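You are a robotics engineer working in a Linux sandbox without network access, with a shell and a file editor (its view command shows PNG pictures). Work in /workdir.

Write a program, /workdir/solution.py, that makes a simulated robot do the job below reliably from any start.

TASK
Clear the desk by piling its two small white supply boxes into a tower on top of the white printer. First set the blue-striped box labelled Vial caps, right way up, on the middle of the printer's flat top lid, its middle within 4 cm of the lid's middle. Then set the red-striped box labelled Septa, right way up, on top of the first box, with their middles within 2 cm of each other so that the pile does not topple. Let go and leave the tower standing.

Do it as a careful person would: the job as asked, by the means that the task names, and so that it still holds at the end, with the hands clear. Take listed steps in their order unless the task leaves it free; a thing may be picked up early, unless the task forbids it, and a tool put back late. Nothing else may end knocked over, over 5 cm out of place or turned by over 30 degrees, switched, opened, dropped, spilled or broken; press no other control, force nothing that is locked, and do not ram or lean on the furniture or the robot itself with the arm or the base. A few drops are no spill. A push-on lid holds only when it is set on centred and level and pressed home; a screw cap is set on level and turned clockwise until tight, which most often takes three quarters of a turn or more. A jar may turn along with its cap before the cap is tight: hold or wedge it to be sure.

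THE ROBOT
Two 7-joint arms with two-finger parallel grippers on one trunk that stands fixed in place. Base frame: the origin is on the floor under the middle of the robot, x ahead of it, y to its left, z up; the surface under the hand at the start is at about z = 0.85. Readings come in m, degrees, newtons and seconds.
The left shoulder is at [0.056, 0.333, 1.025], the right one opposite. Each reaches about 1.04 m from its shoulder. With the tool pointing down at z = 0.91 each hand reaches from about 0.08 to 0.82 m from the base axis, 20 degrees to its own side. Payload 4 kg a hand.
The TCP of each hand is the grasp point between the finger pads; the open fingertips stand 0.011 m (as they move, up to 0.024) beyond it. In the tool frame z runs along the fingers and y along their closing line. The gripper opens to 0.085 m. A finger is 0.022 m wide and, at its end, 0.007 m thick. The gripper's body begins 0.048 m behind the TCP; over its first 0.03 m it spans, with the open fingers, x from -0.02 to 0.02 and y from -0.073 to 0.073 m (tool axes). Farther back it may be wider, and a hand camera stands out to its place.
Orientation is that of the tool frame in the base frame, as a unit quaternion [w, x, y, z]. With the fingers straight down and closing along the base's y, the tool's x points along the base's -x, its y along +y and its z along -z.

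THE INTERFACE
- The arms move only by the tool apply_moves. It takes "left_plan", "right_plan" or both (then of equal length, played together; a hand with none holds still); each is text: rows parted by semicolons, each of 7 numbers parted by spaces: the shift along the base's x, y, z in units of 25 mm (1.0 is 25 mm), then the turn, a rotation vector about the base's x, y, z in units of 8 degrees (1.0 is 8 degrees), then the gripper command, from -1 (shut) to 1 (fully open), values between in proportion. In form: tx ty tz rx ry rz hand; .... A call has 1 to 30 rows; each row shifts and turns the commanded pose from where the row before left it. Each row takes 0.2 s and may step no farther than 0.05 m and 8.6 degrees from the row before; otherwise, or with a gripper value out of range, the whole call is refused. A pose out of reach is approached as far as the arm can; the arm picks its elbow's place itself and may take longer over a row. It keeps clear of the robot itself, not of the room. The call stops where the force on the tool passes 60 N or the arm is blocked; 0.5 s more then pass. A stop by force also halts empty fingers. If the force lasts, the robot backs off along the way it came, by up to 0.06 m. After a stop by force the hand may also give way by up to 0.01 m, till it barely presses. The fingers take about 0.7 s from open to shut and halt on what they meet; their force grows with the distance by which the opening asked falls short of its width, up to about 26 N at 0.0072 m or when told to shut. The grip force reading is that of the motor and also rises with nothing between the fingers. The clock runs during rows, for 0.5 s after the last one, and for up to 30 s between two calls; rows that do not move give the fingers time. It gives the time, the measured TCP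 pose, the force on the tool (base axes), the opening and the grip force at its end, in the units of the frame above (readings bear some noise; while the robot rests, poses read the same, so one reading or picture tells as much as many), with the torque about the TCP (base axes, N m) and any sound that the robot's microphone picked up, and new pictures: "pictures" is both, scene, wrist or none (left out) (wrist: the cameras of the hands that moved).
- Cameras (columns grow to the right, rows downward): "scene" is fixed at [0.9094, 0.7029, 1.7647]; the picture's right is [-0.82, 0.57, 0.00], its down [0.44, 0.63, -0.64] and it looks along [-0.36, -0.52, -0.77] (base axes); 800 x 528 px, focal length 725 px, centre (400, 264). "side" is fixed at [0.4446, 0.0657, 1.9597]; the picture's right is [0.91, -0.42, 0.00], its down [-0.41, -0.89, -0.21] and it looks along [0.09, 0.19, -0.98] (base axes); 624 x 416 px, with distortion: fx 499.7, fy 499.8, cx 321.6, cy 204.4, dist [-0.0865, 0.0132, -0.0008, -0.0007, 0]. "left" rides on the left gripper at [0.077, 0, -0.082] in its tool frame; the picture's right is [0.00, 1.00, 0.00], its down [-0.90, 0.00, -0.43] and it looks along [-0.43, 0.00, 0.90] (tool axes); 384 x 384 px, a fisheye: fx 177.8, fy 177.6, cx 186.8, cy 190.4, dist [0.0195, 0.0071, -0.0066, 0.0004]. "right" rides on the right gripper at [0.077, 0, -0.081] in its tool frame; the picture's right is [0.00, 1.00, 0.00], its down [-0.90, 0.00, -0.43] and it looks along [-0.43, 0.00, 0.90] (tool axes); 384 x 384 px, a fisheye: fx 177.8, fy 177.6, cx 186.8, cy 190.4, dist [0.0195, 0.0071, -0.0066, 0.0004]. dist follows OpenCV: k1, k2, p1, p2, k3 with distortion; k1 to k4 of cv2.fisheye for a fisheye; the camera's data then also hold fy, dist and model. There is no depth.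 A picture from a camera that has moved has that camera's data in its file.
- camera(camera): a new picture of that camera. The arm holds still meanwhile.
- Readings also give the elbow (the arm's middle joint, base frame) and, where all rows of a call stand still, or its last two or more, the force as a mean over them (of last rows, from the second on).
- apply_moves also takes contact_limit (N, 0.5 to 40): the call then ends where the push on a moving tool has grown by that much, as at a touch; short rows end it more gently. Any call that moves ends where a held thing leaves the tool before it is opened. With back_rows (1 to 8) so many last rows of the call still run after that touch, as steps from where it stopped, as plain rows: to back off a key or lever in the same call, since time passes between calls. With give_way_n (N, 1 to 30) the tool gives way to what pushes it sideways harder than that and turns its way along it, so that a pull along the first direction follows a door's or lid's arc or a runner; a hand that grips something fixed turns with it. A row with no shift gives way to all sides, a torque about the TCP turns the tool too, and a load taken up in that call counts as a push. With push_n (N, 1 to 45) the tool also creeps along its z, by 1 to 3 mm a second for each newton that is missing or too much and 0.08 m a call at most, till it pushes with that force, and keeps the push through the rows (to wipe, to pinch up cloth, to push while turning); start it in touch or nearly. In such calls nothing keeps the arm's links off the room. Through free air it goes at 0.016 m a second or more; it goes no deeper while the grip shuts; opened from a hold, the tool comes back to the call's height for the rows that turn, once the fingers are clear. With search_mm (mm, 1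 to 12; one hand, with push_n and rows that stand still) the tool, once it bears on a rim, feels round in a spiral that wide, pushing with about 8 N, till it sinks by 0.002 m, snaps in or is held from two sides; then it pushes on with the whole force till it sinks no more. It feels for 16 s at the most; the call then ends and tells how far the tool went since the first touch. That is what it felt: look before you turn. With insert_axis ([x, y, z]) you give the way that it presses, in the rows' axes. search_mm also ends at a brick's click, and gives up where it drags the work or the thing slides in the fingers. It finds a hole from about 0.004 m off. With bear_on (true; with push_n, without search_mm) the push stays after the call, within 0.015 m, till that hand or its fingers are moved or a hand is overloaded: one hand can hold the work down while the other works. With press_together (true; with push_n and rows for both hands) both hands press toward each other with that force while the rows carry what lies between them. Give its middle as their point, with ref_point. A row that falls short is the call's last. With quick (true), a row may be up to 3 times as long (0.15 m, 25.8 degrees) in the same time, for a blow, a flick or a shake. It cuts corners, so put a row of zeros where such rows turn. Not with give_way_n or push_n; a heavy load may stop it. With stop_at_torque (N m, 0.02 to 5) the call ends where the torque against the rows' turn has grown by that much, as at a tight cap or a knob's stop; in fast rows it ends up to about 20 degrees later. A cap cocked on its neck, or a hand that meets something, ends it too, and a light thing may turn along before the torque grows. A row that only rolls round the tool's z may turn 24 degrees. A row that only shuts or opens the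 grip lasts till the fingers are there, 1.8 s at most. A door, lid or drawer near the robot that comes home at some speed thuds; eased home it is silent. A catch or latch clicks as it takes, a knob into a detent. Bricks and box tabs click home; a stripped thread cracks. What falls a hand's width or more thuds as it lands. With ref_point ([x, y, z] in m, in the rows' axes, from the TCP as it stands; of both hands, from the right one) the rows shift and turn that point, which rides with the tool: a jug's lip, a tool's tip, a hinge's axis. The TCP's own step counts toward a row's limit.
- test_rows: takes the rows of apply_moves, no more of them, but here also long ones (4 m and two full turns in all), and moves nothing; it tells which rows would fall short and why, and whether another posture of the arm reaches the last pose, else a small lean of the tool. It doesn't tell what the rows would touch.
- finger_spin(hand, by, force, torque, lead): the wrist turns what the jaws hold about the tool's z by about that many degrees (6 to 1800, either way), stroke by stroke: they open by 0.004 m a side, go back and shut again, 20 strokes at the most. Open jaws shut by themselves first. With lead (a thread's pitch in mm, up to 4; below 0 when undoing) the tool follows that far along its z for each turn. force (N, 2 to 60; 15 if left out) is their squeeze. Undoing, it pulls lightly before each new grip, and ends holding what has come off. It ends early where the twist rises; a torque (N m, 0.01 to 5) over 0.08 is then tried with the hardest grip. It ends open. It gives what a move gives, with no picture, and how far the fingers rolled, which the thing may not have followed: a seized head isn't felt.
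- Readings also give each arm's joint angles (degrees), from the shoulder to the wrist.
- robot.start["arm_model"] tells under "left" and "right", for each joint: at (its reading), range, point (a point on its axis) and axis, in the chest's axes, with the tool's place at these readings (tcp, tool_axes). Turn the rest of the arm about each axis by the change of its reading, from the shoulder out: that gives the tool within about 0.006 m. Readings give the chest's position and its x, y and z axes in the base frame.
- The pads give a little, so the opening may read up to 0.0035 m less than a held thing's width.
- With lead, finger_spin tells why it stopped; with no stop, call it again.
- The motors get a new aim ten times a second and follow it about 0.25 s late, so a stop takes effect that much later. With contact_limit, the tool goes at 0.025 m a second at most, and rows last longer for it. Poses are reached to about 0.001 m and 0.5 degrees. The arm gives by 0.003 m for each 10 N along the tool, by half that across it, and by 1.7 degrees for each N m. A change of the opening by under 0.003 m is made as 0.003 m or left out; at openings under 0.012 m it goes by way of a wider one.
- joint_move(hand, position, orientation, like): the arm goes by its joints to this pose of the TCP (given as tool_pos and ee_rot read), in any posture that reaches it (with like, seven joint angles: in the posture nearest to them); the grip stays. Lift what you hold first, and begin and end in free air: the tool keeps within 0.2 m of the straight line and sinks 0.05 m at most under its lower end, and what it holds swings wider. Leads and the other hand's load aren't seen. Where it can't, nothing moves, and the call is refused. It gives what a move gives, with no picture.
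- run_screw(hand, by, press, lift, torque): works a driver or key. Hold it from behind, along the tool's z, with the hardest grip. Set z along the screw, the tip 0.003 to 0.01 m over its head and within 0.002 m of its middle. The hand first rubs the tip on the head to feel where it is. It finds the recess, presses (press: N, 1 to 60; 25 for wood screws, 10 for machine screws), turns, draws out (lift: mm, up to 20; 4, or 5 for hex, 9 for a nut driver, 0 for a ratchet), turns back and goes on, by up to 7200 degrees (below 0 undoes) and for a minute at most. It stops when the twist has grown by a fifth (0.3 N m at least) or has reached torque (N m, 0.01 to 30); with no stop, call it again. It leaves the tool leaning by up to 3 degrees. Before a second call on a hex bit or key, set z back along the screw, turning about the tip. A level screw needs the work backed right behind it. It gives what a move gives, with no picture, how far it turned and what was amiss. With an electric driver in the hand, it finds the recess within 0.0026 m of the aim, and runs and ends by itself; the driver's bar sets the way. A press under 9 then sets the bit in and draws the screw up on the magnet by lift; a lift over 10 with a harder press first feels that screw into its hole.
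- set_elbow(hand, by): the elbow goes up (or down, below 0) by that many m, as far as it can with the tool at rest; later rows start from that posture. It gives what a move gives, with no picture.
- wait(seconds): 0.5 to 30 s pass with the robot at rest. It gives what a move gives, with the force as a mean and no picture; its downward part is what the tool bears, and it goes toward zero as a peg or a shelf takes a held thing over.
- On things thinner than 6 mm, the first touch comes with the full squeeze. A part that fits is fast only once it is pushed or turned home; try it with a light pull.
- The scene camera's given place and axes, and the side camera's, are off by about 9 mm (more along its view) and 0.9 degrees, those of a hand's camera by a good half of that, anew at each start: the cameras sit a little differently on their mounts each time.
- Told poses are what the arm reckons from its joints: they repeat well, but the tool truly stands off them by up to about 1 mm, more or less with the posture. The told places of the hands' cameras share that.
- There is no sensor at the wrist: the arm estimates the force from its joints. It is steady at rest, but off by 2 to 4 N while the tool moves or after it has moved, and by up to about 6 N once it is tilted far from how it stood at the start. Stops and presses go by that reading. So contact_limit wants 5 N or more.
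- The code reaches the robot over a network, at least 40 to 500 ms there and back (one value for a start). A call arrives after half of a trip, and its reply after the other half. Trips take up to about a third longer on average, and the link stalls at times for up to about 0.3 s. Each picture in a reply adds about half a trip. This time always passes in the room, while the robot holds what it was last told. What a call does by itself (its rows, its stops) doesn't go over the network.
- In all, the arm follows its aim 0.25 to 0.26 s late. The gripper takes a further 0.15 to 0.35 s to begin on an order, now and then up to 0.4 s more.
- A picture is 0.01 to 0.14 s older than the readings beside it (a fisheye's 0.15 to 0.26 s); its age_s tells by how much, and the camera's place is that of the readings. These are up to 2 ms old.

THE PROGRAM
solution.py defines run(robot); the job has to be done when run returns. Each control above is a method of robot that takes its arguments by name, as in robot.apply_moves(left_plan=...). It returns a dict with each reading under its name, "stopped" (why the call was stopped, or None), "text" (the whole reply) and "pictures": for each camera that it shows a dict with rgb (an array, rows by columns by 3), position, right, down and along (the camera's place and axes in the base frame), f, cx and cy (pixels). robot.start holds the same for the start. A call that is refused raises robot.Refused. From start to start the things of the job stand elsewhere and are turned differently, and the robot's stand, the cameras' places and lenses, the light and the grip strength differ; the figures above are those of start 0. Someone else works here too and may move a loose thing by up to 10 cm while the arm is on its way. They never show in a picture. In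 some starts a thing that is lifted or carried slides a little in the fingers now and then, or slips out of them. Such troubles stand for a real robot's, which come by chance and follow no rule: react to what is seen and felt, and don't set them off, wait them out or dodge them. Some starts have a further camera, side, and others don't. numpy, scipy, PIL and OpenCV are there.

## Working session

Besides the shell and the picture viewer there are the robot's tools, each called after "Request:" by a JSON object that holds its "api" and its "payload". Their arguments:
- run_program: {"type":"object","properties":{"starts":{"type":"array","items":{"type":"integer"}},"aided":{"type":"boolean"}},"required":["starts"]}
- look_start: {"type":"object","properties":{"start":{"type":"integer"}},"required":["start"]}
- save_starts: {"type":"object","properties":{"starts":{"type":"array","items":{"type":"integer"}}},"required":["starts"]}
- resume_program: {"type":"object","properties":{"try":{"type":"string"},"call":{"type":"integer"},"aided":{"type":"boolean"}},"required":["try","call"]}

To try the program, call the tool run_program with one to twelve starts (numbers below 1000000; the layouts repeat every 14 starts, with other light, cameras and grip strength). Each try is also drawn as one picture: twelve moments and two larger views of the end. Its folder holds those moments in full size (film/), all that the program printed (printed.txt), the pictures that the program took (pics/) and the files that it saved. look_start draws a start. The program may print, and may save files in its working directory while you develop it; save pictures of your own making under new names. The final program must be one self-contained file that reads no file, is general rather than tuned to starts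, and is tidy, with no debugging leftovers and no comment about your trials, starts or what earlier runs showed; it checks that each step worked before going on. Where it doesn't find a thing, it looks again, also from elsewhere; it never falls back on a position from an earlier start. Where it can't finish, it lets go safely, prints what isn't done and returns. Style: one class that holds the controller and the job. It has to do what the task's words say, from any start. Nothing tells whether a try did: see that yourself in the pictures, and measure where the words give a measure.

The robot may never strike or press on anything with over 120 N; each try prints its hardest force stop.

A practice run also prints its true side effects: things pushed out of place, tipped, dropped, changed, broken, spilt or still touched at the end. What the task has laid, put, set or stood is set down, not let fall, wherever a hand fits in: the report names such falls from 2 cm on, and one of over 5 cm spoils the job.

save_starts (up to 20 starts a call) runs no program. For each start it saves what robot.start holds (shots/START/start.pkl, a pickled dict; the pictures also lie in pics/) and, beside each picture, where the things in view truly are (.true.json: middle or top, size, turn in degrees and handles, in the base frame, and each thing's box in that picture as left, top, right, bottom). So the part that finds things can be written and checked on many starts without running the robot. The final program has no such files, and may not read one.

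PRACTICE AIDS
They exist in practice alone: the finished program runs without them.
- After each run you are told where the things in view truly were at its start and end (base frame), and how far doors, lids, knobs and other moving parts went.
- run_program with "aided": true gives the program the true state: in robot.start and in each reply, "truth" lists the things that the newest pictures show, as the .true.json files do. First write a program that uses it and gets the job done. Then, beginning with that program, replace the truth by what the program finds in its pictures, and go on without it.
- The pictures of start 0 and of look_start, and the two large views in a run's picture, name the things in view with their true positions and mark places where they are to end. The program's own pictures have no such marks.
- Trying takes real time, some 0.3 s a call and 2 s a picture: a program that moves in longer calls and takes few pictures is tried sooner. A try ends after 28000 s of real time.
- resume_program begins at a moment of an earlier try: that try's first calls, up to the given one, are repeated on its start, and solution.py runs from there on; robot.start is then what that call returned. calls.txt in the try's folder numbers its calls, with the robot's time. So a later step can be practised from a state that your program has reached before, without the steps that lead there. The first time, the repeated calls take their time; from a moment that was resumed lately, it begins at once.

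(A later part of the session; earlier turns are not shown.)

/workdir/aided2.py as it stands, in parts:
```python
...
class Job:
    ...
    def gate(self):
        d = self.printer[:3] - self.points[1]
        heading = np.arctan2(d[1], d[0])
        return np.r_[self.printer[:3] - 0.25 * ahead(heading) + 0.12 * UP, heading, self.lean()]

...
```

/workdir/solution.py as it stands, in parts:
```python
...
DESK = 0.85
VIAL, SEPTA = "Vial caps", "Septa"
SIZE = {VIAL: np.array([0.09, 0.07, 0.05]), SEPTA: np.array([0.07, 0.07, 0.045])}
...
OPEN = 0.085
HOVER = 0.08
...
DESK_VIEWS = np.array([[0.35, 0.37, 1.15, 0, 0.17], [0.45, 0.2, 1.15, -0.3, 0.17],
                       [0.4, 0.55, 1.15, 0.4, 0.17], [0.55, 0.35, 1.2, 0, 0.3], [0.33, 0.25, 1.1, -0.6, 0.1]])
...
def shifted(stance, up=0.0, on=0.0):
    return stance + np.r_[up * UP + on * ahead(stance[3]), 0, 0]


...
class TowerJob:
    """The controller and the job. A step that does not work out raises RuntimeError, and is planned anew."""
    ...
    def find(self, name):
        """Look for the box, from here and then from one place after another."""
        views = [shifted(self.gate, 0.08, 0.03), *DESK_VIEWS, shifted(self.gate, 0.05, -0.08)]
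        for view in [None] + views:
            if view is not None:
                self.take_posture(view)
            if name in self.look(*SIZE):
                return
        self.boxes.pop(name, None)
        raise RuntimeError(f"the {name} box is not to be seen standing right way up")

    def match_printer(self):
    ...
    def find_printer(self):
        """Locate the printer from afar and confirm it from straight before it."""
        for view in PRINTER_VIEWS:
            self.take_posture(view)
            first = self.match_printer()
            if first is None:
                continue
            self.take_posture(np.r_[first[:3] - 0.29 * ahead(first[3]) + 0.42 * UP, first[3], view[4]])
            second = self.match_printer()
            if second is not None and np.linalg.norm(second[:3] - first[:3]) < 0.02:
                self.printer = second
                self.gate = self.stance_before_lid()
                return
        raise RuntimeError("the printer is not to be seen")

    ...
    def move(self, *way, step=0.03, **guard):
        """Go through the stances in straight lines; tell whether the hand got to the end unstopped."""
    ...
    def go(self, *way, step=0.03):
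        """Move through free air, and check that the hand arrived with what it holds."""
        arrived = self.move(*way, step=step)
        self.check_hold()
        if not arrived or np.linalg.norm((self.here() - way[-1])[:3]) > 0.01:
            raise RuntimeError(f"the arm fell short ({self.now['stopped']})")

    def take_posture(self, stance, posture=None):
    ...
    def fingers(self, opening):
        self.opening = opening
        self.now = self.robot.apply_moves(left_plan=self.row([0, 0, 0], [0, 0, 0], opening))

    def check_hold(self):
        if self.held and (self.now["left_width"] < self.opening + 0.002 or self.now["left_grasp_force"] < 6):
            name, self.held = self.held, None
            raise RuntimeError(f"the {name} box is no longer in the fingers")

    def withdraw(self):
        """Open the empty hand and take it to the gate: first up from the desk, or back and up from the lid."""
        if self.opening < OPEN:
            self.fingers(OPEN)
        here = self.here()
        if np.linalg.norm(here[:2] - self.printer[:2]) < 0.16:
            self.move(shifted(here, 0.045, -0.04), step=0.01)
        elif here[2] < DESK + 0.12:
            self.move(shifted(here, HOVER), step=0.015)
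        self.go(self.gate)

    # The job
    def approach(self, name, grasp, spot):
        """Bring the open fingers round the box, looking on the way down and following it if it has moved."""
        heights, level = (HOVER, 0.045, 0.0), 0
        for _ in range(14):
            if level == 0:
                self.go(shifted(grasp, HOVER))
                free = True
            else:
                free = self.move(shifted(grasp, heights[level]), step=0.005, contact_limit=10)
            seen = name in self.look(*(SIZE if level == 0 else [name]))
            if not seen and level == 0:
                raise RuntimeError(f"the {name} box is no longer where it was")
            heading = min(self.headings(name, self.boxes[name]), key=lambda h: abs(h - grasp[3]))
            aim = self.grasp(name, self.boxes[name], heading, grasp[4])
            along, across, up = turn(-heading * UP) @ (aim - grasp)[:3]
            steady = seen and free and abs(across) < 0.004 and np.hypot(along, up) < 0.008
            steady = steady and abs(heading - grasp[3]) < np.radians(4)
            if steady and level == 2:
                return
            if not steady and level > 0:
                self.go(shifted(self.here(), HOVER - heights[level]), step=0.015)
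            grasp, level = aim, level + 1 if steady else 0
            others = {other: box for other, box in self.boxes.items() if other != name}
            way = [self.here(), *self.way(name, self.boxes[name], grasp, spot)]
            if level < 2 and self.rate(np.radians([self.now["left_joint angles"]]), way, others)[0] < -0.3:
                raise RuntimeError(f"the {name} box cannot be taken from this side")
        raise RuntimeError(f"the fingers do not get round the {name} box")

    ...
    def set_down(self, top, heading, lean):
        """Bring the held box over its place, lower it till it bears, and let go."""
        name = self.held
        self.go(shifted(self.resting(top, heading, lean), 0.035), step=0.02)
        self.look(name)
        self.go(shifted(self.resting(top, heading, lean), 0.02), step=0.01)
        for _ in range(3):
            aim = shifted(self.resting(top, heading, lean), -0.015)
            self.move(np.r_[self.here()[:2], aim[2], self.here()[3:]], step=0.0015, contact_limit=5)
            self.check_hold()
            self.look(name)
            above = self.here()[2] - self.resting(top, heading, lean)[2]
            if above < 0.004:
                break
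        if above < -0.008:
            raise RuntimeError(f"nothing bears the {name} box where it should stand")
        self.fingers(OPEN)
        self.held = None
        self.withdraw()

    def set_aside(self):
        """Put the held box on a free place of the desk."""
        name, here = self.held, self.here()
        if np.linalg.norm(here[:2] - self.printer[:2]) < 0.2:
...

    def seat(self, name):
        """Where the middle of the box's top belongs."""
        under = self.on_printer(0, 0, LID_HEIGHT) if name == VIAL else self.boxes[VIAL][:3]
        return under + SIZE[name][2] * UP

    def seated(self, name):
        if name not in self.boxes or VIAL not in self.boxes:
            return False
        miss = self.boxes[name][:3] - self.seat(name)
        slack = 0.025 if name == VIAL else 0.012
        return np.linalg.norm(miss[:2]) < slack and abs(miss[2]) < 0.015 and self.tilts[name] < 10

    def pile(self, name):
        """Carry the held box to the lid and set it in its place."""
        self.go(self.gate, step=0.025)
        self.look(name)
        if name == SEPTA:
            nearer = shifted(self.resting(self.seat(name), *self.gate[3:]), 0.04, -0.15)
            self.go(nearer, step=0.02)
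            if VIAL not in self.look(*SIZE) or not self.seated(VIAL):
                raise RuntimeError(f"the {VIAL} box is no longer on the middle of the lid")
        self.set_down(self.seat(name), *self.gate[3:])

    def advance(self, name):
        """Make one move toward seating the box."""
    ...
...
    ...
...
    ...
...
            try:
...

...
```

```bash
        yaw, here = self.boxes[mover][3], self.here()
        self.grip(mover)
        self.go(shifted(here, HOVER), step=0.015)
        if spot is None:
            self.pile(mover)
        else:
            heading = here[3] + wrap(spot[3] - yaw)
            self.look(mover)
            self.go(shifted(self.resting(spot[:3], heading, here[4]), HOVER), step=0.015)
            self.set_down(spot[:3], heading, here[4])

    def next_box(self):
        """Look at how things stand, and tell which box is to be seated next; None if the tower stands."""
        seen = self.look(*SIZE)
        if SEPTA in seen and self.seated(VIAL) and self.seated(SEPTA):
            return None
        covered = SEPTA in seen and self.boxes[SEPTA][2] > DESK + LID_HEIGHT + SIZE[VIAL][2] + 0.02
        if VIAL not in seen and not covered:
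            self.find(VIAL)
        if not covered and not self.seated(VIAL):
            return VIAL
        if SEPTA not in seen:
            self.find(SEPTA)
        return SEPTA

    def prepare(self):
        """Move the idle arm out of the way, survey the desk and locate the printer."""
        self.look(*SIZE, picture=self.robot.start["pictures"]["left"])
        shift = IDLE_HAND - self.now["right_tool_pos"]
        count = int(np.linalg.norm(shift) / 0.03) + 1
        self.now = self.robot.apply_moves(right_plan=";".join([self.row(shift / count / 0.025, [0, 0, 0], OPEN)] * count))
        self.take_posture(DESK_VIEWS[0])
        self.look(*SIZE)
        self.find_printer()

    def recover(self):
        """After a setback, put down what the hand still holds and go back to the gate."""
        for _ in range(2):
            try:
                return self.set_aside() if self.held else self.withdraw()
            except (RuntimeError, self.robot.Refused) as setback:
                print(f"Setback: {setback}.")

    def run(self):
        for _ in range(14):
            try:
                if self.printer is None:
                    self.prepare()
                name = self.next_box()
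                if name is None:
                    self.go(shifted(self.gate, 0.05, -0.05))
                    print("The tower stands on the printer.")
                    return
                self.advance(name)
            except (RuntimeError, self.robot.Refused) as setback:
                print(f"Setback: {setback}.")
                if self.printer is not None:
                    self.recover()
        for name in SIZE:
            if self.printer is None or not self.seated(name):
                print(f"Not done: the {name} box is not in its place.")


def run(robot):
    TowerJob(robot).run()
E
cat > dev_off.py <<'E'
import pickle,glob,time,sys,types
import numpy as np
import solution as S
np.set_printoptions(suppress=True,linewidth=200,precision=1)
M=pickle.load(open('mounts.pkl','rb'))
N={'vial cap box':S.VIAL,'septa box':S.SEPTA}
for run in sys.argv[1:]:
    L=pickle.load(open(run+'/log.pkl','rb'))
    rob=types.SimpleNamespace(start=L[0][1]); J=S.TowerJob(rob)
    print(run,M[run]*1000)
    for tag,r in L:
        if tag.startswith('gripped'): break
        J.now=r; t0=time.time()
        seen=J.look(*S.SIZE,picture=r['pictures']['left'])
        s=''
        for t in r['truth']:
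            n=N.get(t['name'])
            if n in seen: s+=' | %s %s %.1f t%.0f'%(n[:4],(J.boxes[n][:3]-t['centre']-S.SIZE[n][2]/2*S.UP)*1000,np.degrees(S.wrap(J.boxes[n][3]-np.radians(t['yaw']))),J.tilts[n])
        print('  %-11s'%tag,(J.mount-M[run])*1000,s,len(J.tracks),'%.1fs'%(time.time()-t0))
E
python dev_off.py runs/006_start{0,2,3,5,6,7,8,9} runs/003_start1
```

```text
runs/006_start0 [-0.2  4.6  1.1  2.   7.   0.5]
  start       [ 0.2 -4.3 -2.7 -2.2 -6.7 -0.3]  | Vial [-4.1 -2.3  0. ] 0.5 t0 | Sept [-3.8 -3.5  0.5] -0.1 t2 2 0.7s
  high gate   [-0.9 -3.  -1.6 -7.1  4.4  1.4]  | Vial [-2.3  0.8  0. ] 1.0 t2 | Sept [-1.6 -1.   0.5] -0.2 t1 2 0.2s
  survey      [-0.9 -3.2  2.1 -6.8  0.9 -9.2]  | Vial [ 0.5 -0.1  0. ] 0.4 t3 | Sept [2.1 1.5 0.5] 0.6 t1 2 0.2s
  above vial  [-1.3 -0.3 -0.6 -0.6  2.4 -7.7]  | Vial [-0.5 -0.2 -0.1] 0.7 t1 2 0.7s
  near vial   [-1.2 -0.2 -0.7 -0.2  2.3 -7.8]  | Vial [-0.6 -0.4 -0.1] 0.8 t0 2 0.9s
runs/006_start2 [  2.2  -3.8 -10.1  -2.3   0.7  -8.8]
  start       [-2.2  5.3  2.8  0.5 -1.   8.6]  | Vial [ 5.5 -1.5  0. ] -0.1 t2 | Sept [ 3.4 -2.6  0.5] -0.4 t3 2 0.8s
  high gate   [0.2 3.1 2.6 4.3 2.2 8.1]  | Sept [-0.9  1.6  0.5] 0.1 t1 2 1.2s
  survey      [-0.3  2.2  1.6  3.   2.7  5. ]  | Sept [-1.1  0.9  0.5] 0.3 t1 2 0.9s
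  above vial  [ 1.8  2.9 -1.1  5.8 -1.7  4.5]  | Vial [-0.3  2.9  0.4] -0.1 t0 | Sept [-2.3  1.2  0.5] 0.4 t1 2 0.3s
  near vial   [ 1.7  2.8 -0.4  5.4 -1.4  4.6]  | Vial [-0.1  2.7  0.7] -0.1 t0 | Sept [-1.6  2.7  0.5] 0.8 t0 3 0.8s
runs/006_start3 [ 0.4 -2.3  5.4  0.9  4.1 -4.9]
  start       [-0.4  1.6 -2.2  0.3 -2.   5.9]  | Vial [-0.2 -1.   0. ] -0.4 t5 | Sept [-0.9 -2.5  0.5] 0.2 t0 2 0.8s
  high gate   [-0.2 -1.  -1.7 -2.6  4.8  7.6]  | Vial [-1.   0.8  0. ] -0.2 t3 | Sept [-2.6 -0.7  0.5] 0.2 t1 2 0.2s
  survey      [-0.5 -2.1  4.6 -4.   1.  -8.7]  | Vial [ 0.6 -1.9  0. ] 0.5 t1 | Sept [2.5 2.2 0.5] 1.1 t0 2 0.2s
  above vial  [-0.9 -0.9  0.3 -0.7  3.2 -1.9]  | Vial [-1.1 -0.5 -0.4] 0.0 t0 | Sept [-1.1  1.9  0.5] 0.4 t0 2 0.4s
  near vial   [-0.9 -0.9  0.3 -0.7  3.2 -1.9]  2 2.0s
runs/006_start5 [-2.6  4.7 -3.9 -6.8  4.6 11.1]
  start       [  2.6  -2.8  -5.1   4.9  -5.2 -11.3]  | Vial [-4.4 -0.3  0. ] 0.9 t3 | Sept [-3.3 -2.1  0.5] 1.0 t2 2 0.8s
  high gate   [  2.2  -0.6  -3.7   2.3  -6.3 -11.4]  | Vial [-0.4 -1.3  0. ] 1.0 t1 2 0.9s
  survey      [  4.2   0.6  -0.9   2.9 -10.1  -5.2]  | Vial [ 0.5 -0.2  0. ] 0.1 t1 | Sept [0.8 0.7 0.5] 0.8 t2 2 0.2s
  above vial  [ 0.4  2.1 -0.9  4.3 -1.8 -2.4]  | Vial [ 1.1  0.3 -0.3] 0.3 t1 | Sept [0.8 0.3 1.1] 0.4 t1 2 0.3s
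  near vial   [ 0.9  0.   0.2 -0.9 -3.  -2.1]  | Vial [0.7 1.  0. ] 0.3 t1 | Sept [0.6 1.2 0.2] 0.3 t1 2 0.3s
runs/006_start6 [ 3.2 -4.9  1.5 -6.7  6.6 -3.7]
  start       [-3.2  5.9 -6.1  2.7 -5.9  4.1]  | Vial [ 5.7 -5.2 -0. ] 0.2 t2 | Sept [ 5.  -7.8  0.5] -0.1 t4 2 0.8s
  high gate   [-3.2  5.9 -6.1  2.7 -5.9  4.1]  2 1.3s
  survey      [ 2.1  5.  -5.8 12.2 -0.9  3.2]  | Vial [-0.5  0.2  0. ] -0.4 t1 | Sept [-0.7 -2.3  0.5] 0.1 t2 2 0.9s
  above vial  [ 0.9  3.3  1.6  9.2 -0.7  7.6]  | Vial [-1.4 -0.3 -3.8] -0.8 t1 | Sept [-3.   2.9  0.5] -0.4 t1 2 0.4s
  near vial   [ 1.3  3.1  1.6  9.  -1.4  9.1]  | Vial [-1.3 -0.1 -3.5] -0.7 t0 | Sept [-2.5  0.1 -2.2] -0.3 t0 2 0.4s
runs/006_start7 [  0.6   2.4  -7.9 -11.    2.1  -8.7]
  start       [-0.6 -0.1 -3.   8.1 -5.4  7.1]  | Vial [-5.2 -2.9  0. ] -1.0 t3 | Sept [-6.1 -3.7  0.5] 0.3 t1 2 0.8s
  high gate   [-0.6 -0.1 -3.   8.1 -5.4  7.1]  2 1.8s
  survey      [ 1.2  2.3  0.2  4.8 -3.3  7. ]  | Vial [-0.9 -0.5  0. ] -0.7 t0 | Sept [-1.7 -0.2  0.5] -0.7 t2 2 0.2s
  above vial  [ 0.4  1.1  0.1  2.2 -1.6  8. ]  | Vial [-0.7 -0.2 -0.6] -0.6 t0 2 0.7s
  near vial   [ 0.4  1.1 -0.1  1.9 -1.7  8. ]  | Vial [  7.8 -22.3   0. ] 0.6 t1 3 1.4s
runs/006_start8 [  1.6   2.4  -6.4 -11.1   1.4  -6.7]
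  start       [-1.6 -0.9 -0.5  8.3 -1.9  6.4]  | Vial [-5.2 -1.9  0. ] -0.5 t0 1 1.0s
  high gate   [-1.6 -1.  -0.6  8.1 -1.7  6.4]  | Sept [6.9 7.  0.5] -0.4 t3 2 1.2s
  survey      [-1.5  0.4  1.6  4.6  2.3 -5.4]  | Vial [ 0.6 -0.4  0. ] 0.3 t1 | Sept [1.5 0.4 0.5] 0.6 t2 2 0.2s
  above vial  [-0.7  1.3  1.1  4.8  1.2 -9.5]  | Vial [ 0.8  1.5 -1.3] 0.4 t1 | Sept [1.8 2.4 0.5] 0.6 t0 2 0.2s
  near vial   [-0.7  2.   0.9  5.9  1.4 -9.8]  | Vial [ 2.8 -0.6 -1.6] -0.1 t1 | Sept [2.  2.4 2. ] 0.9 t2 3 0.9s
runs/006_start9 [ 0.8 -6.6 -3.6 -8.7  9.9 -8.4]
  start       [ -0.8   8.   -2.9   5.5 -12.3   7.2]  | Vial [ 5.7 -7.9  0. ] -0.8 t1 | Sept [ 3.9 -9.7  0.5] 0.5 t1 2 0.8s
  high gate   [ 2.3  1.5 -3.5  5.1  1.3  8.8]  | Vial [-0.  -0.7  0. ] 0.4 t5 | Sept [-1.3 -0.9  0.5] 1.4 t6 2 1.4s
  survey      [ 1.5  0.9 -0.2  3.9 -2.  -2.2]  | Vial [ 0.8 -0.9  0. ] -0.5 t1 | Sept [ 0.8 -0.5  0.5] 0.7 t3 2 0.3s
  above vial  [-0.3  0.8 -0.2  3.3  2.2 -1.2]  | Vial [ 0.2 -0.7 -1.6] -0.4 t1 2 0.7s
  near vial   [-0.1  0.9 -0.1  3.4  1.6 -1.2]  | Vial [-0.  -0.8 -1.5] -0.3 t0 2 0.8s
runs/003_start1 [ 4.8 -6.2  0.5  1.5 -1.9  0.7]
  start       [-4.8  5.6  2.3 -0.7  1.9 -0.7]  | Vial [ 6.2 -3.9  0. ] -0.1 t0 | Sept [ 6.5 -4.4  0.5] -0.1 t1 2 0.8s
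  gate        [-4.8  5.6  2.3 -0.7  1.9 -0.7]  2 1.3s
  high gate   [-4.8  5.6  2.3 -0.7  1.9 -0.7]  2 1.3s
  survey      [ 1.6  0.  -4.3  1.5  0.2 -4.1]  | Vial [-1.3  1.3  0. ] 0.0 t1 | Sept [ 0.1 -2.5  0.5] 0.5 t1 2 1.4s
  above vial  [-1.   1.2 -0.2  3.5  4.5  1.4]  | Vial [-0.3  0.   1. ] -0.4 t1 | Sept [-0.9 -4.5  0.5] -0.3 t1 2 0.2s
  near vial   [-0.6  0.7 -0.   2.1  3.6  1.7]  | Vial [-0.3  0.3  0.8] -0.5 t0 2 0.8s
  around vial [-0.6  0.6 -0.1  1.6  3.6  2.1]  | Vial [-0.2  0.1  0.5] -0.5 t1 2 0.6s
```

```bash
cd /workdir && python - <<'E'
s=open('solution.py').read()
def rep(a,b):
    global s
    assert s.count(a)==1,(s.count(a),a)
    s=s.replace(a,b)
rep('''        views = [shifted(self.gate, 0.08, 0.03), *DESK_VIEWS, shifted(self.gate, 0.05, -0.08)]
        for view in [None] + views:
            if view is not None:
                self.take_posture(view)
            if name in self.look(*SIZE):
                return
        self.boxes.pop(name, None)
        raise RuntimeError(f"the {name} box is not to be seen standing right way up")
''','''        for view in [None, DESK_VIEWS[0], shifted(self.gate, 0.1, 0.05), *DESK_VIEWS[1:], shifted(self.gate, 0, -0.08)]:
            if view is not None:
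                self.take_posture(view)
            if name in self.look(*SIZE):
                return
        raise LookupError(f"the {name} box is not to be seen standing right way up")
''')
rep('raise RuntimeError("the printer is not to be seen")','raise LookupError("the printer is not to be seen")')
rep('''            name, self.held = self.held, None
            raise RuntimeError(f"the {name} box is no longer in the fingers")

    def withdraw(self):
        """Open the empty hand and take it to the gate: first up from the desk, or back and up from the lid."""
        if self.opening < OPEN:
            self.fingers(OPEN)
        here = self.here()
        if np.linalg.norm(here[:2] - self.printer[:2]) < 0.16:
            self.move(shifted(here, 0.045, -0.04), step=0.01)
        elif here[2] < DESK + 0.12:
            self.move(shifted(here, HOVER), step=0.015)
        self.go(self.gate)
''','''            name = self.held
            self.let_go()
            raise RuntimeError(f"the {name} box is no longer in the fingers")

    def let_go(self):
        """Open the hand; where the box stands afterwards has to be seen anew."""
        self.fingers(OPEN)
        self.boxes.pop(self.held, None)
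        self.held = None

    def withdraw(self):
        """Take the empty hand up from the desk, or back from the lid; look at what it left, and go to the gate."""
        here = self.here()
        if np.linalg.norm(here[:2] - self.printer[:2]) < 0.16:
            self.move(shifted(here, 0.045, -0.04), step=0.01)
            self.go(shifted(self.gate, 0.06, 0.1))
        elif here[2] < DESK + 0.12:
            self.move(shifted(here, HOVER), step=0.015)
        self.look(*SIZE)
        self.go(self.gate)
''')
rep('''            if not seen and level == 0:
''','''            if not seen and level == 0:
                del self.boxes[name]
''')
rep('''        self.fingers(OPEN)
        self.held = None
        self.withdraw()
''','''        self.let_go()
        self.withdraw()
''')
rep('''            if VIAL not in self.look(*SIZE) or not self.seated(VIAL):
''','''            del self.boxes[VIAL]
            self.look(*SIZE)
            if not self.seated(VIAL):
''')
i=s.index('    def next_box(self):'); j=s.index('    def prepare(self):')
s=s[:i]+'''    def next_box(self):
        """Which box is to be moved next, as things stand; None if the tower is built."""
        if VIAL not in self.boxes:
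            self.find(VIAL)
        if not self.seated(VIAL):
            return VIAL
        if SEPTA not in self.boxes:
            self.find(SEPTA)
            return self.next_box()
        return None if self.seated(SEPTA) else SEPTA

'''+s[j:]
i=s.index('    def recover(self):'); j=s.index('def run(robot):')
s=s[:i]+'''    def recover(self):
        """After a setback, put down what the hand still holds, if need be straight below, and go to the gate."""
        for way_out in (self.set_aside, self.lower, self.withdraw):
            try:
                return way_out() if self.held else self.withdraw()
            except (RuntimeError, self.robot.Refused) as setback:
                print(f"Setback: {setback}.")

    def run(self):
        for _ in range(16):
            try:
                if self.gate is None:
                    self.prepare()
                name = self.next_box()
                if name is None:
                    self.move(shifted(self.gate, 0.05, -0.05))
                    print("The tower stands on the printer.")
                    return
                self.advance(name)
            except (RuntimeError, self.robot.Refused) as setback:
                print(f"Setback: {setback}.")
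                if self.gate is not None:
                    self.recover()
            except LookupError as loss:
                print(f"Giving up: {loss}.")
                break
        for name in SIZE:
            if self.gate is None or not self.seated(name):
                print(f"Not done: the {name} box is not in its place.")


'''+s[j:]
rep('''    def seat(self, name):''','''    def lower(self):
        """Put the held box on whatever is under it."""
        self.move(shifted(self.here(), DESK + 0.01 - self.here()[2]), step=0.004, contact_limit=6)
        self.let_go()
        self.withdraw()

    def seat(self, name):''')
open('solution.py','w').write(s)
E
cat > dev_tail.py <<'E'


_look, _choose, _rate = TowerJob.look, TowerJob.choose, TowerJob.plan
np.set_printoptions(suppress=True, linewidth=200, precision=3)
def look(self, *names, picture=None):
    seen = _look(self, *names, picture=picture)
    h = self.here()
    print(f"  t={self.now['clock']:.0f} at {h[:3]} {np.degrees(h[3:]).round()} w={self.now['left_width']} f={self.now['left_grasp_force']}",
          *[f"| {n[:4]}{'*' if n == self.held else ''} {self.boxes[n][:3]} {np.degrees(self.boxes[n][3]):.0f} t{self.tilts[n]:.0f}" if n in seen else f"| {n[:4]} -" for n in names], (self.now['stopped'] or '')[:18])
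    return seen
def plan(self, name, boxes, spot=None):
    out = _rate(self, name, boxes, spot)
    print("  plan", name, spot, round(float(out[0]), 2), out[2])
    return out
TowerJob.look, TowerJob.plan = look, plan
def run(robot):
    job = TowerJob(robot)
    try:
        job.run()
    finally:
        print("printer", job.printer, "mount", job.mount * 1000)
        print("\n" * 1500)
E
cp solution.py main.py && cat main.py dev_tail.py > solution.py && python -c "import solution"
```

```text
(no output)
```

Request:
{"api": "run_program", "payload": {"starts": [0,1,8]}}

```text
start 0: the program ran to its end; ended at 123 s after 54 calls; force stops 0; side effects: none; picture: runs/007_start0/film.png
truly, at the start (base frame, m): vial cap box middle [0.337, 0.416, 0.875], turned 120.0 degrees; printer top top [0.855, 0.262, 1.028], turned -90.0 degrees; septa box middle [0.427, 0.237, 0.872], turned -176.0 degrees; tablet jar cap middle [0.66, -0.07, 0.917], turned -85.0 degrees; tablet jar middle [0.66, -0.07, 0.886], turned -85.0 degrees; printer test key middle [0.79, 0.119, 1.03], slid to -0.0 (shut 0.0, open 0.002); printer power switch middle [0.729, 0.119, 0.914], turned to 36.0 degrees (shut 0.0, open 36.0); bottle-top dispenser piston middle [0.82, -0.19, 1.143], slid to -0.0 (shut 0.0, open 0.02); computer mouse middle [0.575, 0.537, 0.872], turned -85.0 degrees
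truly, at the end (base frame, m): vial cap box middle [0.843, 0.261, 1.053], turned -6.0 degrees; printer top top [0.855, 0.262, 1.028], turned -90.0 degrees; septa box middle [0.843, 0.26, 1.1], turned -95.0 degrees; printer test key middle [0.79, 0.119, 1.03], slid to -0.0 (shut 0.0, open 0.002); printer lid middle [0.84, 0.262, 1.014], turned to -0.0 degrees (shut 0.0, open 100.0); paper stack middle [0.71, 0.262, 0.861], turned -90.0 degrees; printer power switch middle [0.729, 0.119, 0.914], turned to 36.0 degrees (shut 0.0, open 36.0); headspace vial middle [0.62, -0.338, 0.892], turned -90.0 degrees; crimp vial cap middle [0.62, -0.434, 0.926], turned -90.0 degrees; counting dish middle [0.605, -0.25, 0.859], turned -90.0 degrees; headspace vial middle [0.62, -0.386, 0.892], turned -90.0 degrees; printer middle [0.748, 0.262, 0.939], turned -90.0 degrees; computer mouse middle [0.575, 0.537, 0.872], turned -85.0 degrees; mouse mat middle [0.595, 0.52, 0.851], turned -92.0 degrees; tablet jar cap middle [0.66, -0.07, 0.917], turned -85.0 degrees; crimp vial middle [0.62, -0.434, 0.89], turned -90.0 degrees
truly, parts that move: printer test key slides from 0 (shut) to 2 (open) mm: -0 at the start, -0 to -0 on the way, -0 at the end; printer power switch turns from 0 (shut) to 36 (open) degrees: 36 at the start, 36 to 36 on the way, 36 at the end; bottle-top dispenser piston slides from 0 (shut) to 20 (open) mm: -0 at the start, -0 to -0 on the way, -0 at the end; printer lid turns from 0 (shut) to 100 (open) degrees: -0 at the start, -0 to -0 on the way, -0 at the end; keyboard print key slides from 0 (shut) to 2 (open) mm: -0 at the start, -0 to -0 on the way, -0 at the end
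 0.426  0.244  0.879 -1.514  0.628]
Taking the Septa box to the printer.
  t=78 at [0.426 0.243 0.959] [-87.  36.] w=0.0853 f=0.1 | Vial - | Sept [0.427 0.237 0.895] -177 t4 
  t=82 at [0.427 0.245 0.924] [-87.  36.] w=0.0853 f=0.1 | Sept [0.427 0.237 0.895] -177 t2 
  t=86 at [0.427 0.244 0.879] [-87.  36.] w=0.0853 f=0.1 | Sept [0.427 0.237 0.895] -177 t1 
  t=96 at [0.6   0.283 1.149] [-5. 36.] w=0.0689 f=25.1 | Sept* [0.608 0.282 1.162] -95 t1 
  t=98 at [0.686 0.275 1.146] [-5. 37.] w=0.0689 f=24.4 | Vial [0.843 0.26  1.076] -6 t0 | Sept* [0.693 0.274 1.16 ] -95 t1 
  t=103 at [0.835 0.26  1.142] [-5. 37.] w=0.0689 f=24.5 | Sept* [0.843 0.259 1.155] -95 t0 
  t=109 at [0.836 0.26  1.108] [-5. 36.] w=0.0689 f=24.5 | Sept* [0.843 0.26  1.122] -95 t1 stopped in row 17 
  t=115 at [0.699 0.273 1.209] [-5. 36.] w=0.0853 f=0.1 | Vial - | Sept [0.843 0.259 1.123] -95 t1 
The tower stands on the printer.
printer [0.843 0.26  0.85  0.   ] mount [ 0.176  4.33   1.17  -2.294  5.392  9.832]

start 1: the program ran to its end; ended at 128 s after 60 calls; force stops 0; side effects: none; picture: runs/007_start1/film.png
truly, at the start (base frame, m): vial cap box middle [0.399, 0.543, 0.875], turned -176.0 degrees; printer top top [0.905, 0.312, 1.028], turned -90.0 degrees; septa box middle [0.424, 0.262, 0.872], turned -68.0 degrees
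truly, at the end (base frame, m): vial cap box middle [0.897, 0.312, 1.053], turned 179.0 degrees; printer top top [0.905, 0.312, 1.028], turned -90.0 degrees; septa box middle [0.897, 0.313, 1.1], turned 178.0 degrees; printer test key middle [0.84, 0.169, 1.03], slid to -0.0 (shut 0.0, open 0.002); printer lid middle [0.89, 0.312, 1.014], turned to -0.0 degrees (shut 0.0, open 100.0); printer power switch middle [0.779, 0.169, 0.914], turned to 36.0 degrees (shut 0.0, open 36.0); paper stack middle [0.76, 0.312, 0.861], turned -90.0 degrees; toner cartridge middle [0.9, 0.312, 0.971], turned -90.0 degrees; crimp vial cap middle [0.67, -0.384, 0.926], turned -90.0 degrees; printer middle [0.798, 0.312, 0.939], turned -90.0 degrees; headspace vial middle [0.67, -0.288, 0.892], turned -90.0 degrees; headspace vial middle [0.67, -0.336, 0.892], turned -90.0 degrees; computer mouse middle [0.625, 0.587, 0.872], turned -85.0 degrees; mouse mat middle [0.645, 0.57, 0.851], turned -92.0 degrees; counting dish middle [0.655, -0.2, 0.859], turned -90.0 degrees; crimp vial middle [0.67, -0.384, 0.89], turned -90.0 degrees
truly, parts that move: printer test key slides from 0 (shut) to 2 (open) mm: -0 at the start, -0 to -0 on the way, -0 at the end; printer lid turns from 0 (shut) to 100 (open) degrees: -0 at the start, -0 to -0 on the way, -0 at the end; printer power switch turns from 0 (shut) to 36 (open) degrees: 36 at the start, 36 to 36 on the way, 36 at the end; keyboard print key slides from 0 (shut) to 2 (open) mm: -0 at the start, -0 to -0 on the way, -0 at the end; keyboard stop key slides from 0 (shut) to 2 (open) mm: -0 at the start, -0 to -0 on the way, -0 at the end; keyboard run key slides from 0 (shut) to 2 (open) mm: -0 at the start, -0 to -0 on the way, -0 at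 the end; instrument bench seventh medium drawer slides from 0 (shut) to 380 (open) mm: 0 at the start, 0 to 0 on the way, 0 at the end
.98 [0.425 0.252 0.879 1.948 0.75 ]
Taking the Septa box to the printer.
  t=88 at [0.425 0.252 0.958] [111.  43.] w=0.0851 f=0.0 | Vial - | Sept [0.425 0.261 0.898] -68 t3 
  t=93 at [0.428 0.252 0.926] [112.  43.] w=0.0851 f=0.0 | Sept [0.425 0.261 0.897] -68 t2 
  t=96 at [0.429 0.253 0.881] [112.  43.] w=0.0851 f=0.1 | Sept [0.425 0.261 0.896] -68 t2 
  t=105 at [0.649 0.319 1.149] [-2. 43.] w=0.0684 f=23.6 | Sept* [0.659 0.318 1.161] 178 t3 
  t=106 at [0.736 0.314 1.155] [-2. 43.] w=0.0684 f=23.8 | Vial [0.896 0.313 1.079] 179 t2 | Sept* [0.746 0.315 1.167] 178 t3 
  t=111 at [0.885 0.313 1.146] [-1. 43.] w=0.0684 f=23.9 | Sept* [0.895 0.312 1.158] 179 t4 
  t=116 at [0.886 0.314 1.109] [-2. 43.] w=0.0684 f=23.5 | Sept* [0.896 0.313 1.122] 178 t3 stopped in row 21 
  t=122 at [0.75  0.316 1.208] [-2. 43.] w=0.0851 f=0.1 | Vial - | Sept [0.898 0.313 1.124] 178 t1 
The tower stands on the printer.
printer [0.896 0.312 0.85  0.   ] mount [ 4.952 -5.164  0.033  4.414 -1.417 -3.215]

start 8: the program ran to its end; ended at 161 s after 83 calls; force stops 0; side effects: none; picture: runs/007_start8/film.png
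truly, at the start (base frame, m): vial cap box middle [0.419, 0.397, 0.875], turned 28.0 degrees; printer top top [0.905, 0.262, 1.028], turned -90.0 degrees; septa box middle [0.491, 0.208, 0.872], turned 177.0 degrees
truly, at the end (base frame, m): vial cap box middle [0.899, 0.265, 1.053], turned -5.0 degrees; printer top top [0.905, 0.262, 1.028], turned -90.0 degrees; septa box middle [0.899, 0.265, 1.1], turned -95.0 degrees; printer test key middle [0.84, 0.119, 1.03], slid to -0.0 (shut 0.0, open 0.002); printer lid middle [0.89, 0.262, 1.014], turned to -0.0 degrees (shut 0.0, open 100.0); paper stack middle [0.76, 0.262, 0.861], turned -90.0 degrees; printer power switch middle [0.779, 0.119, 0.914], turned to 36.0 degrees (shut 0.0, open 36.0); printer middle [0.798, 0.262, 0.939], turned -90.0 degrees; computer mouse middle [0.625, 0.537, 0.872], turned -85.0 degrees; mouse mat middle [0.645, 0.52, 0.851], turned -92.0 degrees; headspace vial middle [0.67, -0.338, 0.892], turned -90.0 degrees; crimp vial cap middle [0.67, -0.434, 0.926], turned -90.0 degrees; counting dish middle [0.655, -0.25, 0.859], turned -90.0 degrees; headspace vial middle [0.67, -0.386, 0.892], turned -90.0 degrees
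truly, parts that move: printer test key slides from 0 (shut) to 2 (open) mm: -0 at the start, -0 to -0 on the way, -0 at the end; printer lid turns from 0 (shut) to 100 (open) degrees: -0 at the start, -0 to -0 on the way, -0 at the end; printer power switch turns from 0 (shut) to 36 (open) degrees: 36 at the start, 36 to 36 on the way, 36 at the end; keyboard print key slides from 0 (shut) to 2 (open) mm: -0 at the start, -0 to -0 on the way, -0 at the end; instrument bench seventh medium drawer slides from 0 (shut) to 380 (open) mm: 0 at the start, 0 to 0 on the way, 0 at the end
0.218  0.878 -1.623  0.785]
Taking the Septa box to the printer.
  t=124 at [0.49  0.219 0.96 ] [-93.  45.] w=0.0852 f=0.0 | Vial - | Sept [0.491 0.208 0.894] 177 t4 
  t=128 at [0.491 0.217 0.923] [-93.  45.] w=0.0852 f=0.1 | Sept [0.491 0.208 0.894] 177 t3 
  t=130 at [0.492 0.218 0.878] [-93.  45.] w=0.0852 f=0.0 | Sept [0.491 0.208 0.894] 177 t2 
  t=138 at [0.657 0.284 1.149] [-5. 45.] w=0.0688 f=19.6 | Sept* [0.668 0.283 1.163] -95 t1 
  t=140 at [0.741 0.279 1.144] [-5. 45.] w=0.0688 f=20.6 | Vial [0.9   0.264 1.078] -5 t1 | Sept* [0.751 0.278 1.158] -95 t2 
  t=144 at [0.89  0.266 1.143] [-5. 45.] w=0.0688 f=19.8 | Sept* [0.901 0.265 1.157] -94 t2 
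  t=150 at [0.889 0.265 1.107] [-5. 45.] w=0.0688 f=20.3 | Sept* [0.9   0.264 1.122] -95 t2 stopped in row 18 
  t=154 at [0.755 0.276 1.208] [-5. 45.] w=0.0848 f=0.1 | Vial - | Sept [0.899 0.264 1.12 ] -94 t1 
The tower stands on the printer.
printer [0.9   0.264 0.85  0.   ] mount [  1.769   2.673  -5.938 -10.904   1.511  -4.398]
```

```bash
cd /workdir && sed -i 's/print("\\n" \* 1500)/print("=" * 1500)/' dev_tail.py && grep -v '^$' runs/007_start8/printed.txt | cut -c1-220; ls runs/007_start8
```

```text
  t=0 at [0.307 0.448 1.188] [-180.    0.] w=0.0852 f=0.1 | Vial [0.414 0.395 0.9  ] 27 t0 | Sept - 
  t=12 at [0.35 0.37 1.15] [ 0. 10.] w=0.0852 f=0.0 | Vial [0.419 0.397 0.9  ] 27 t0 | Sept [0.49  0.208 0.895] 177 t1 
  plan Vial caps None -0.02 [ 0.437  0.406  0.884 -2.662  0.785]
  plan Vial caps None 1.04 [0.422 0.378 0.884 1.746 0.785]
  plan Vial caps [0.419 0.397 0.9   1.746] 1.08 [ 0.419  0.397  0.884 -2.662  0.209]
Taking the Vial caps box to a handier place on the desk.
  t=28 at [0.419 0.399 0.964] [-153.   12.] w=0.0852 f=0.2 | Vial [0.42  0.398 0.9  ] 27 t0 | Sept [0.49  0.207 0.895] 176 t0 
  t=31 at [0.42  0.398 0.928] [-153.   12.] w=0.0852 f=0.0 | Vial - 
  t=34 at [0.421 0.397 0.964] [-153.   12.] w=0.0852 f=0.0 | Vial - | Sept [0.491 0.208 0.895] 177 t1 
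Setback: the Vial caps box is no longer where it was.
  t=38 at [0.42  0.397 1.044] [-153.   12.] w=0.0852 f=0.1 | Vial [0.445 0.331 0.9  ] 27 t0 | Sept [0.491 0.208 0.895] 177 t0 
  plan Vial caps None 0.02 [ 0.463  0.34   0.884 -2.667  0.785]
  plan Vial caps None 0.99 [0.445 0.311 0.884 1.567 0.785]
  plan Vial caps [0.445 0.331 0.9   1.567] 1.16 [ 0.445  0.331  0.884 -2.667  0.209]
Taking the Vial caps box to a handier place on the desk.
  t=52 at [0.445 0.331 0.963] [-153.   12.] w=0.0852 f=0.0 | Vial [0.446 0.332 0.9  ] 27 t1 | Sept [0.492 0.208 0.894] 177 t1 
  t=54 at [0.446 0.332 0.929] [-153.   12.] w=0.0852 f=0.0 | Vial [0.445 0.332 0.9  ] 27 t1 
  t=57 at [0.446 0.331 0.884] [-153.   12.] w=0.0852 f=0.0 | Vial [0.445 0.331 0.9  ] 28 t5 
  t=61 at [0.446 0.332 0.964] [-153.   12.] w=0.0688 f=19.7 | Vial* [0.446 0.332 0.978] 27 t3 
  t=65 at [0.446 0.33  0.921] [-91.  12.] w=0.0688 f=19.5 | Vial* [0.445 0.33  0.935] 90 t3 
  t=70 at [0.446 0.332 0.885] [-91.  12.] w=0.0688 f=19.6 | Vial* [0.445 0.332 0.899] 90 t3 stopped in row 16 
  t=73 at [0.445 0.332 0.965] [-91.  12.] w=0.0852 f=0.2 | Vial [0.445 0.331 0.9  ] 89 t1 | Sept [0.491 0.208 0.894] 177 t1 
  plan Vial caps None 0.99 [0.445 0.312 0.884 1.559 0.785]
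Taking the Vial caps box to the printer.
  t=82 at [0.444 0.311 0.965] [90. 45.] w=0.0852 f=0.0 | Vial [0.446 0.331 0.899] 89 t0 | Sept - 
  t=86 at [0.446 0.311 0.927] [89. 45.] w=0.0852 f=0.0 | Vial [0.445 0.331 0.899] 89 t1 
  t=89 at [0.445 0.311 0.883] [89. 45.] w=0.0852 f=0.0 | Vial [0.446 0.331 0.899] 89 t1 
  t=97 at [0.655 0.285 1.149] [-5. 45.] w=0.0688 f=20.0 | Vial* [0.676 0.283 1.164] -5 t2 
  t=100 at [0.879 0.266 1.098] [-5. 45.] w=0.0688 f=19.2 | Vial* [0.9   0.264 1.113] -5 t2 
  t=106 at [0.879 0.267 1.062] [-5. 45.] w=0.0688 f=20.0 | Vial* [0.9   0.265 1.076] -5 t2 stopped in row 19 
  t=111 at [0.755 0.277 1.208] [-5. 45.] w=0.0852 f=0.0 | Vial [0.901 0.267 1.074] -5 t0 | Sept - 
  plan Septa None 1.23 [ 0.491  0.218  0.878 -1.623  0.785]
Taking the Septa box to the printer.
  t=124 at [0.49  0.219 0.96 ] [-93.  45.] w=0.0852 f=0.0 | Vial - | Sept [0.491 0.208 0.894] 177 t4 
  t=128 at [0.491 0.217 0.923] [-93.  45.] w=0.0852 f=0.1 | Sept [0.491 0.208 0.894] 177 t3 
  t=130 at [0.492 0.218 0.878] [-93.  45.] w=0.0852 f=0.0 | Sept [0.491 0.208 0.894] 177 t2 
  t=138 at [0.657 0.284 1.149] [-5. 45.] w=0.0688 f=19.6 | Sept* [0.668 0.283 1.163] -95 t1 
  t=140 at [0.741 0.279 1.144] [-5. 45.] w=0.0688 f=20.6 | Vial [0.9   0.264 1.078] -5 t1 | Sept* [0.751 0.278 1.158] -95 t2 
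  t=144 at [0.89  0.266 1.143] [-5. 45.] w=0.0688 f=19.8 | Sept* [0.901 0.265 1.157] -94 t2 
  t=150 at [0.889 0.265 1.107] [-5. 45.] w=0.0688 f=20.3 | Sept* [0.9   0.264 1.122] -95 t2 stopped in row 18 
  t=154 at [0.755 0.276 1.208] [-5. 45.] w=0.0848 f=0.1 | Vial - | Sept [0.899 0.264 1.12 ] -94 t1 
The tower stands on the printer.
printer [0.9   0.264 0.85  0.   ] mount [  1.769   2.673  -5.938 -10.904   1.511  -4.398]
calls.txt
film
film.png
pics
printed.txt
solution.py
```

View /workdir/runs/007_start8/film.png

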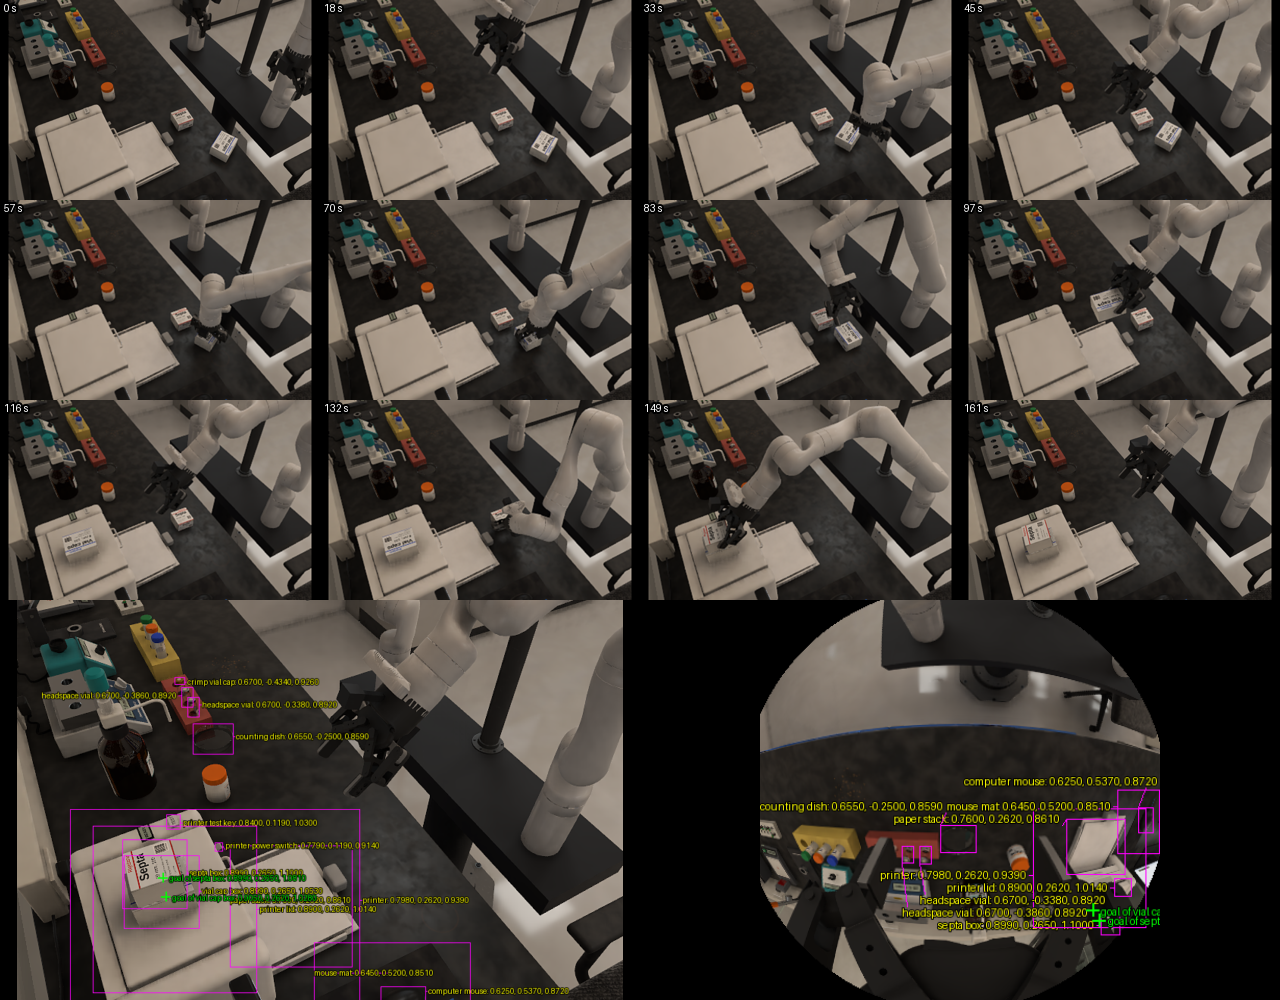

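```bash
cd /workdir && cat main.py dev_tail.py > solution.py
```

```text
(no output)
```

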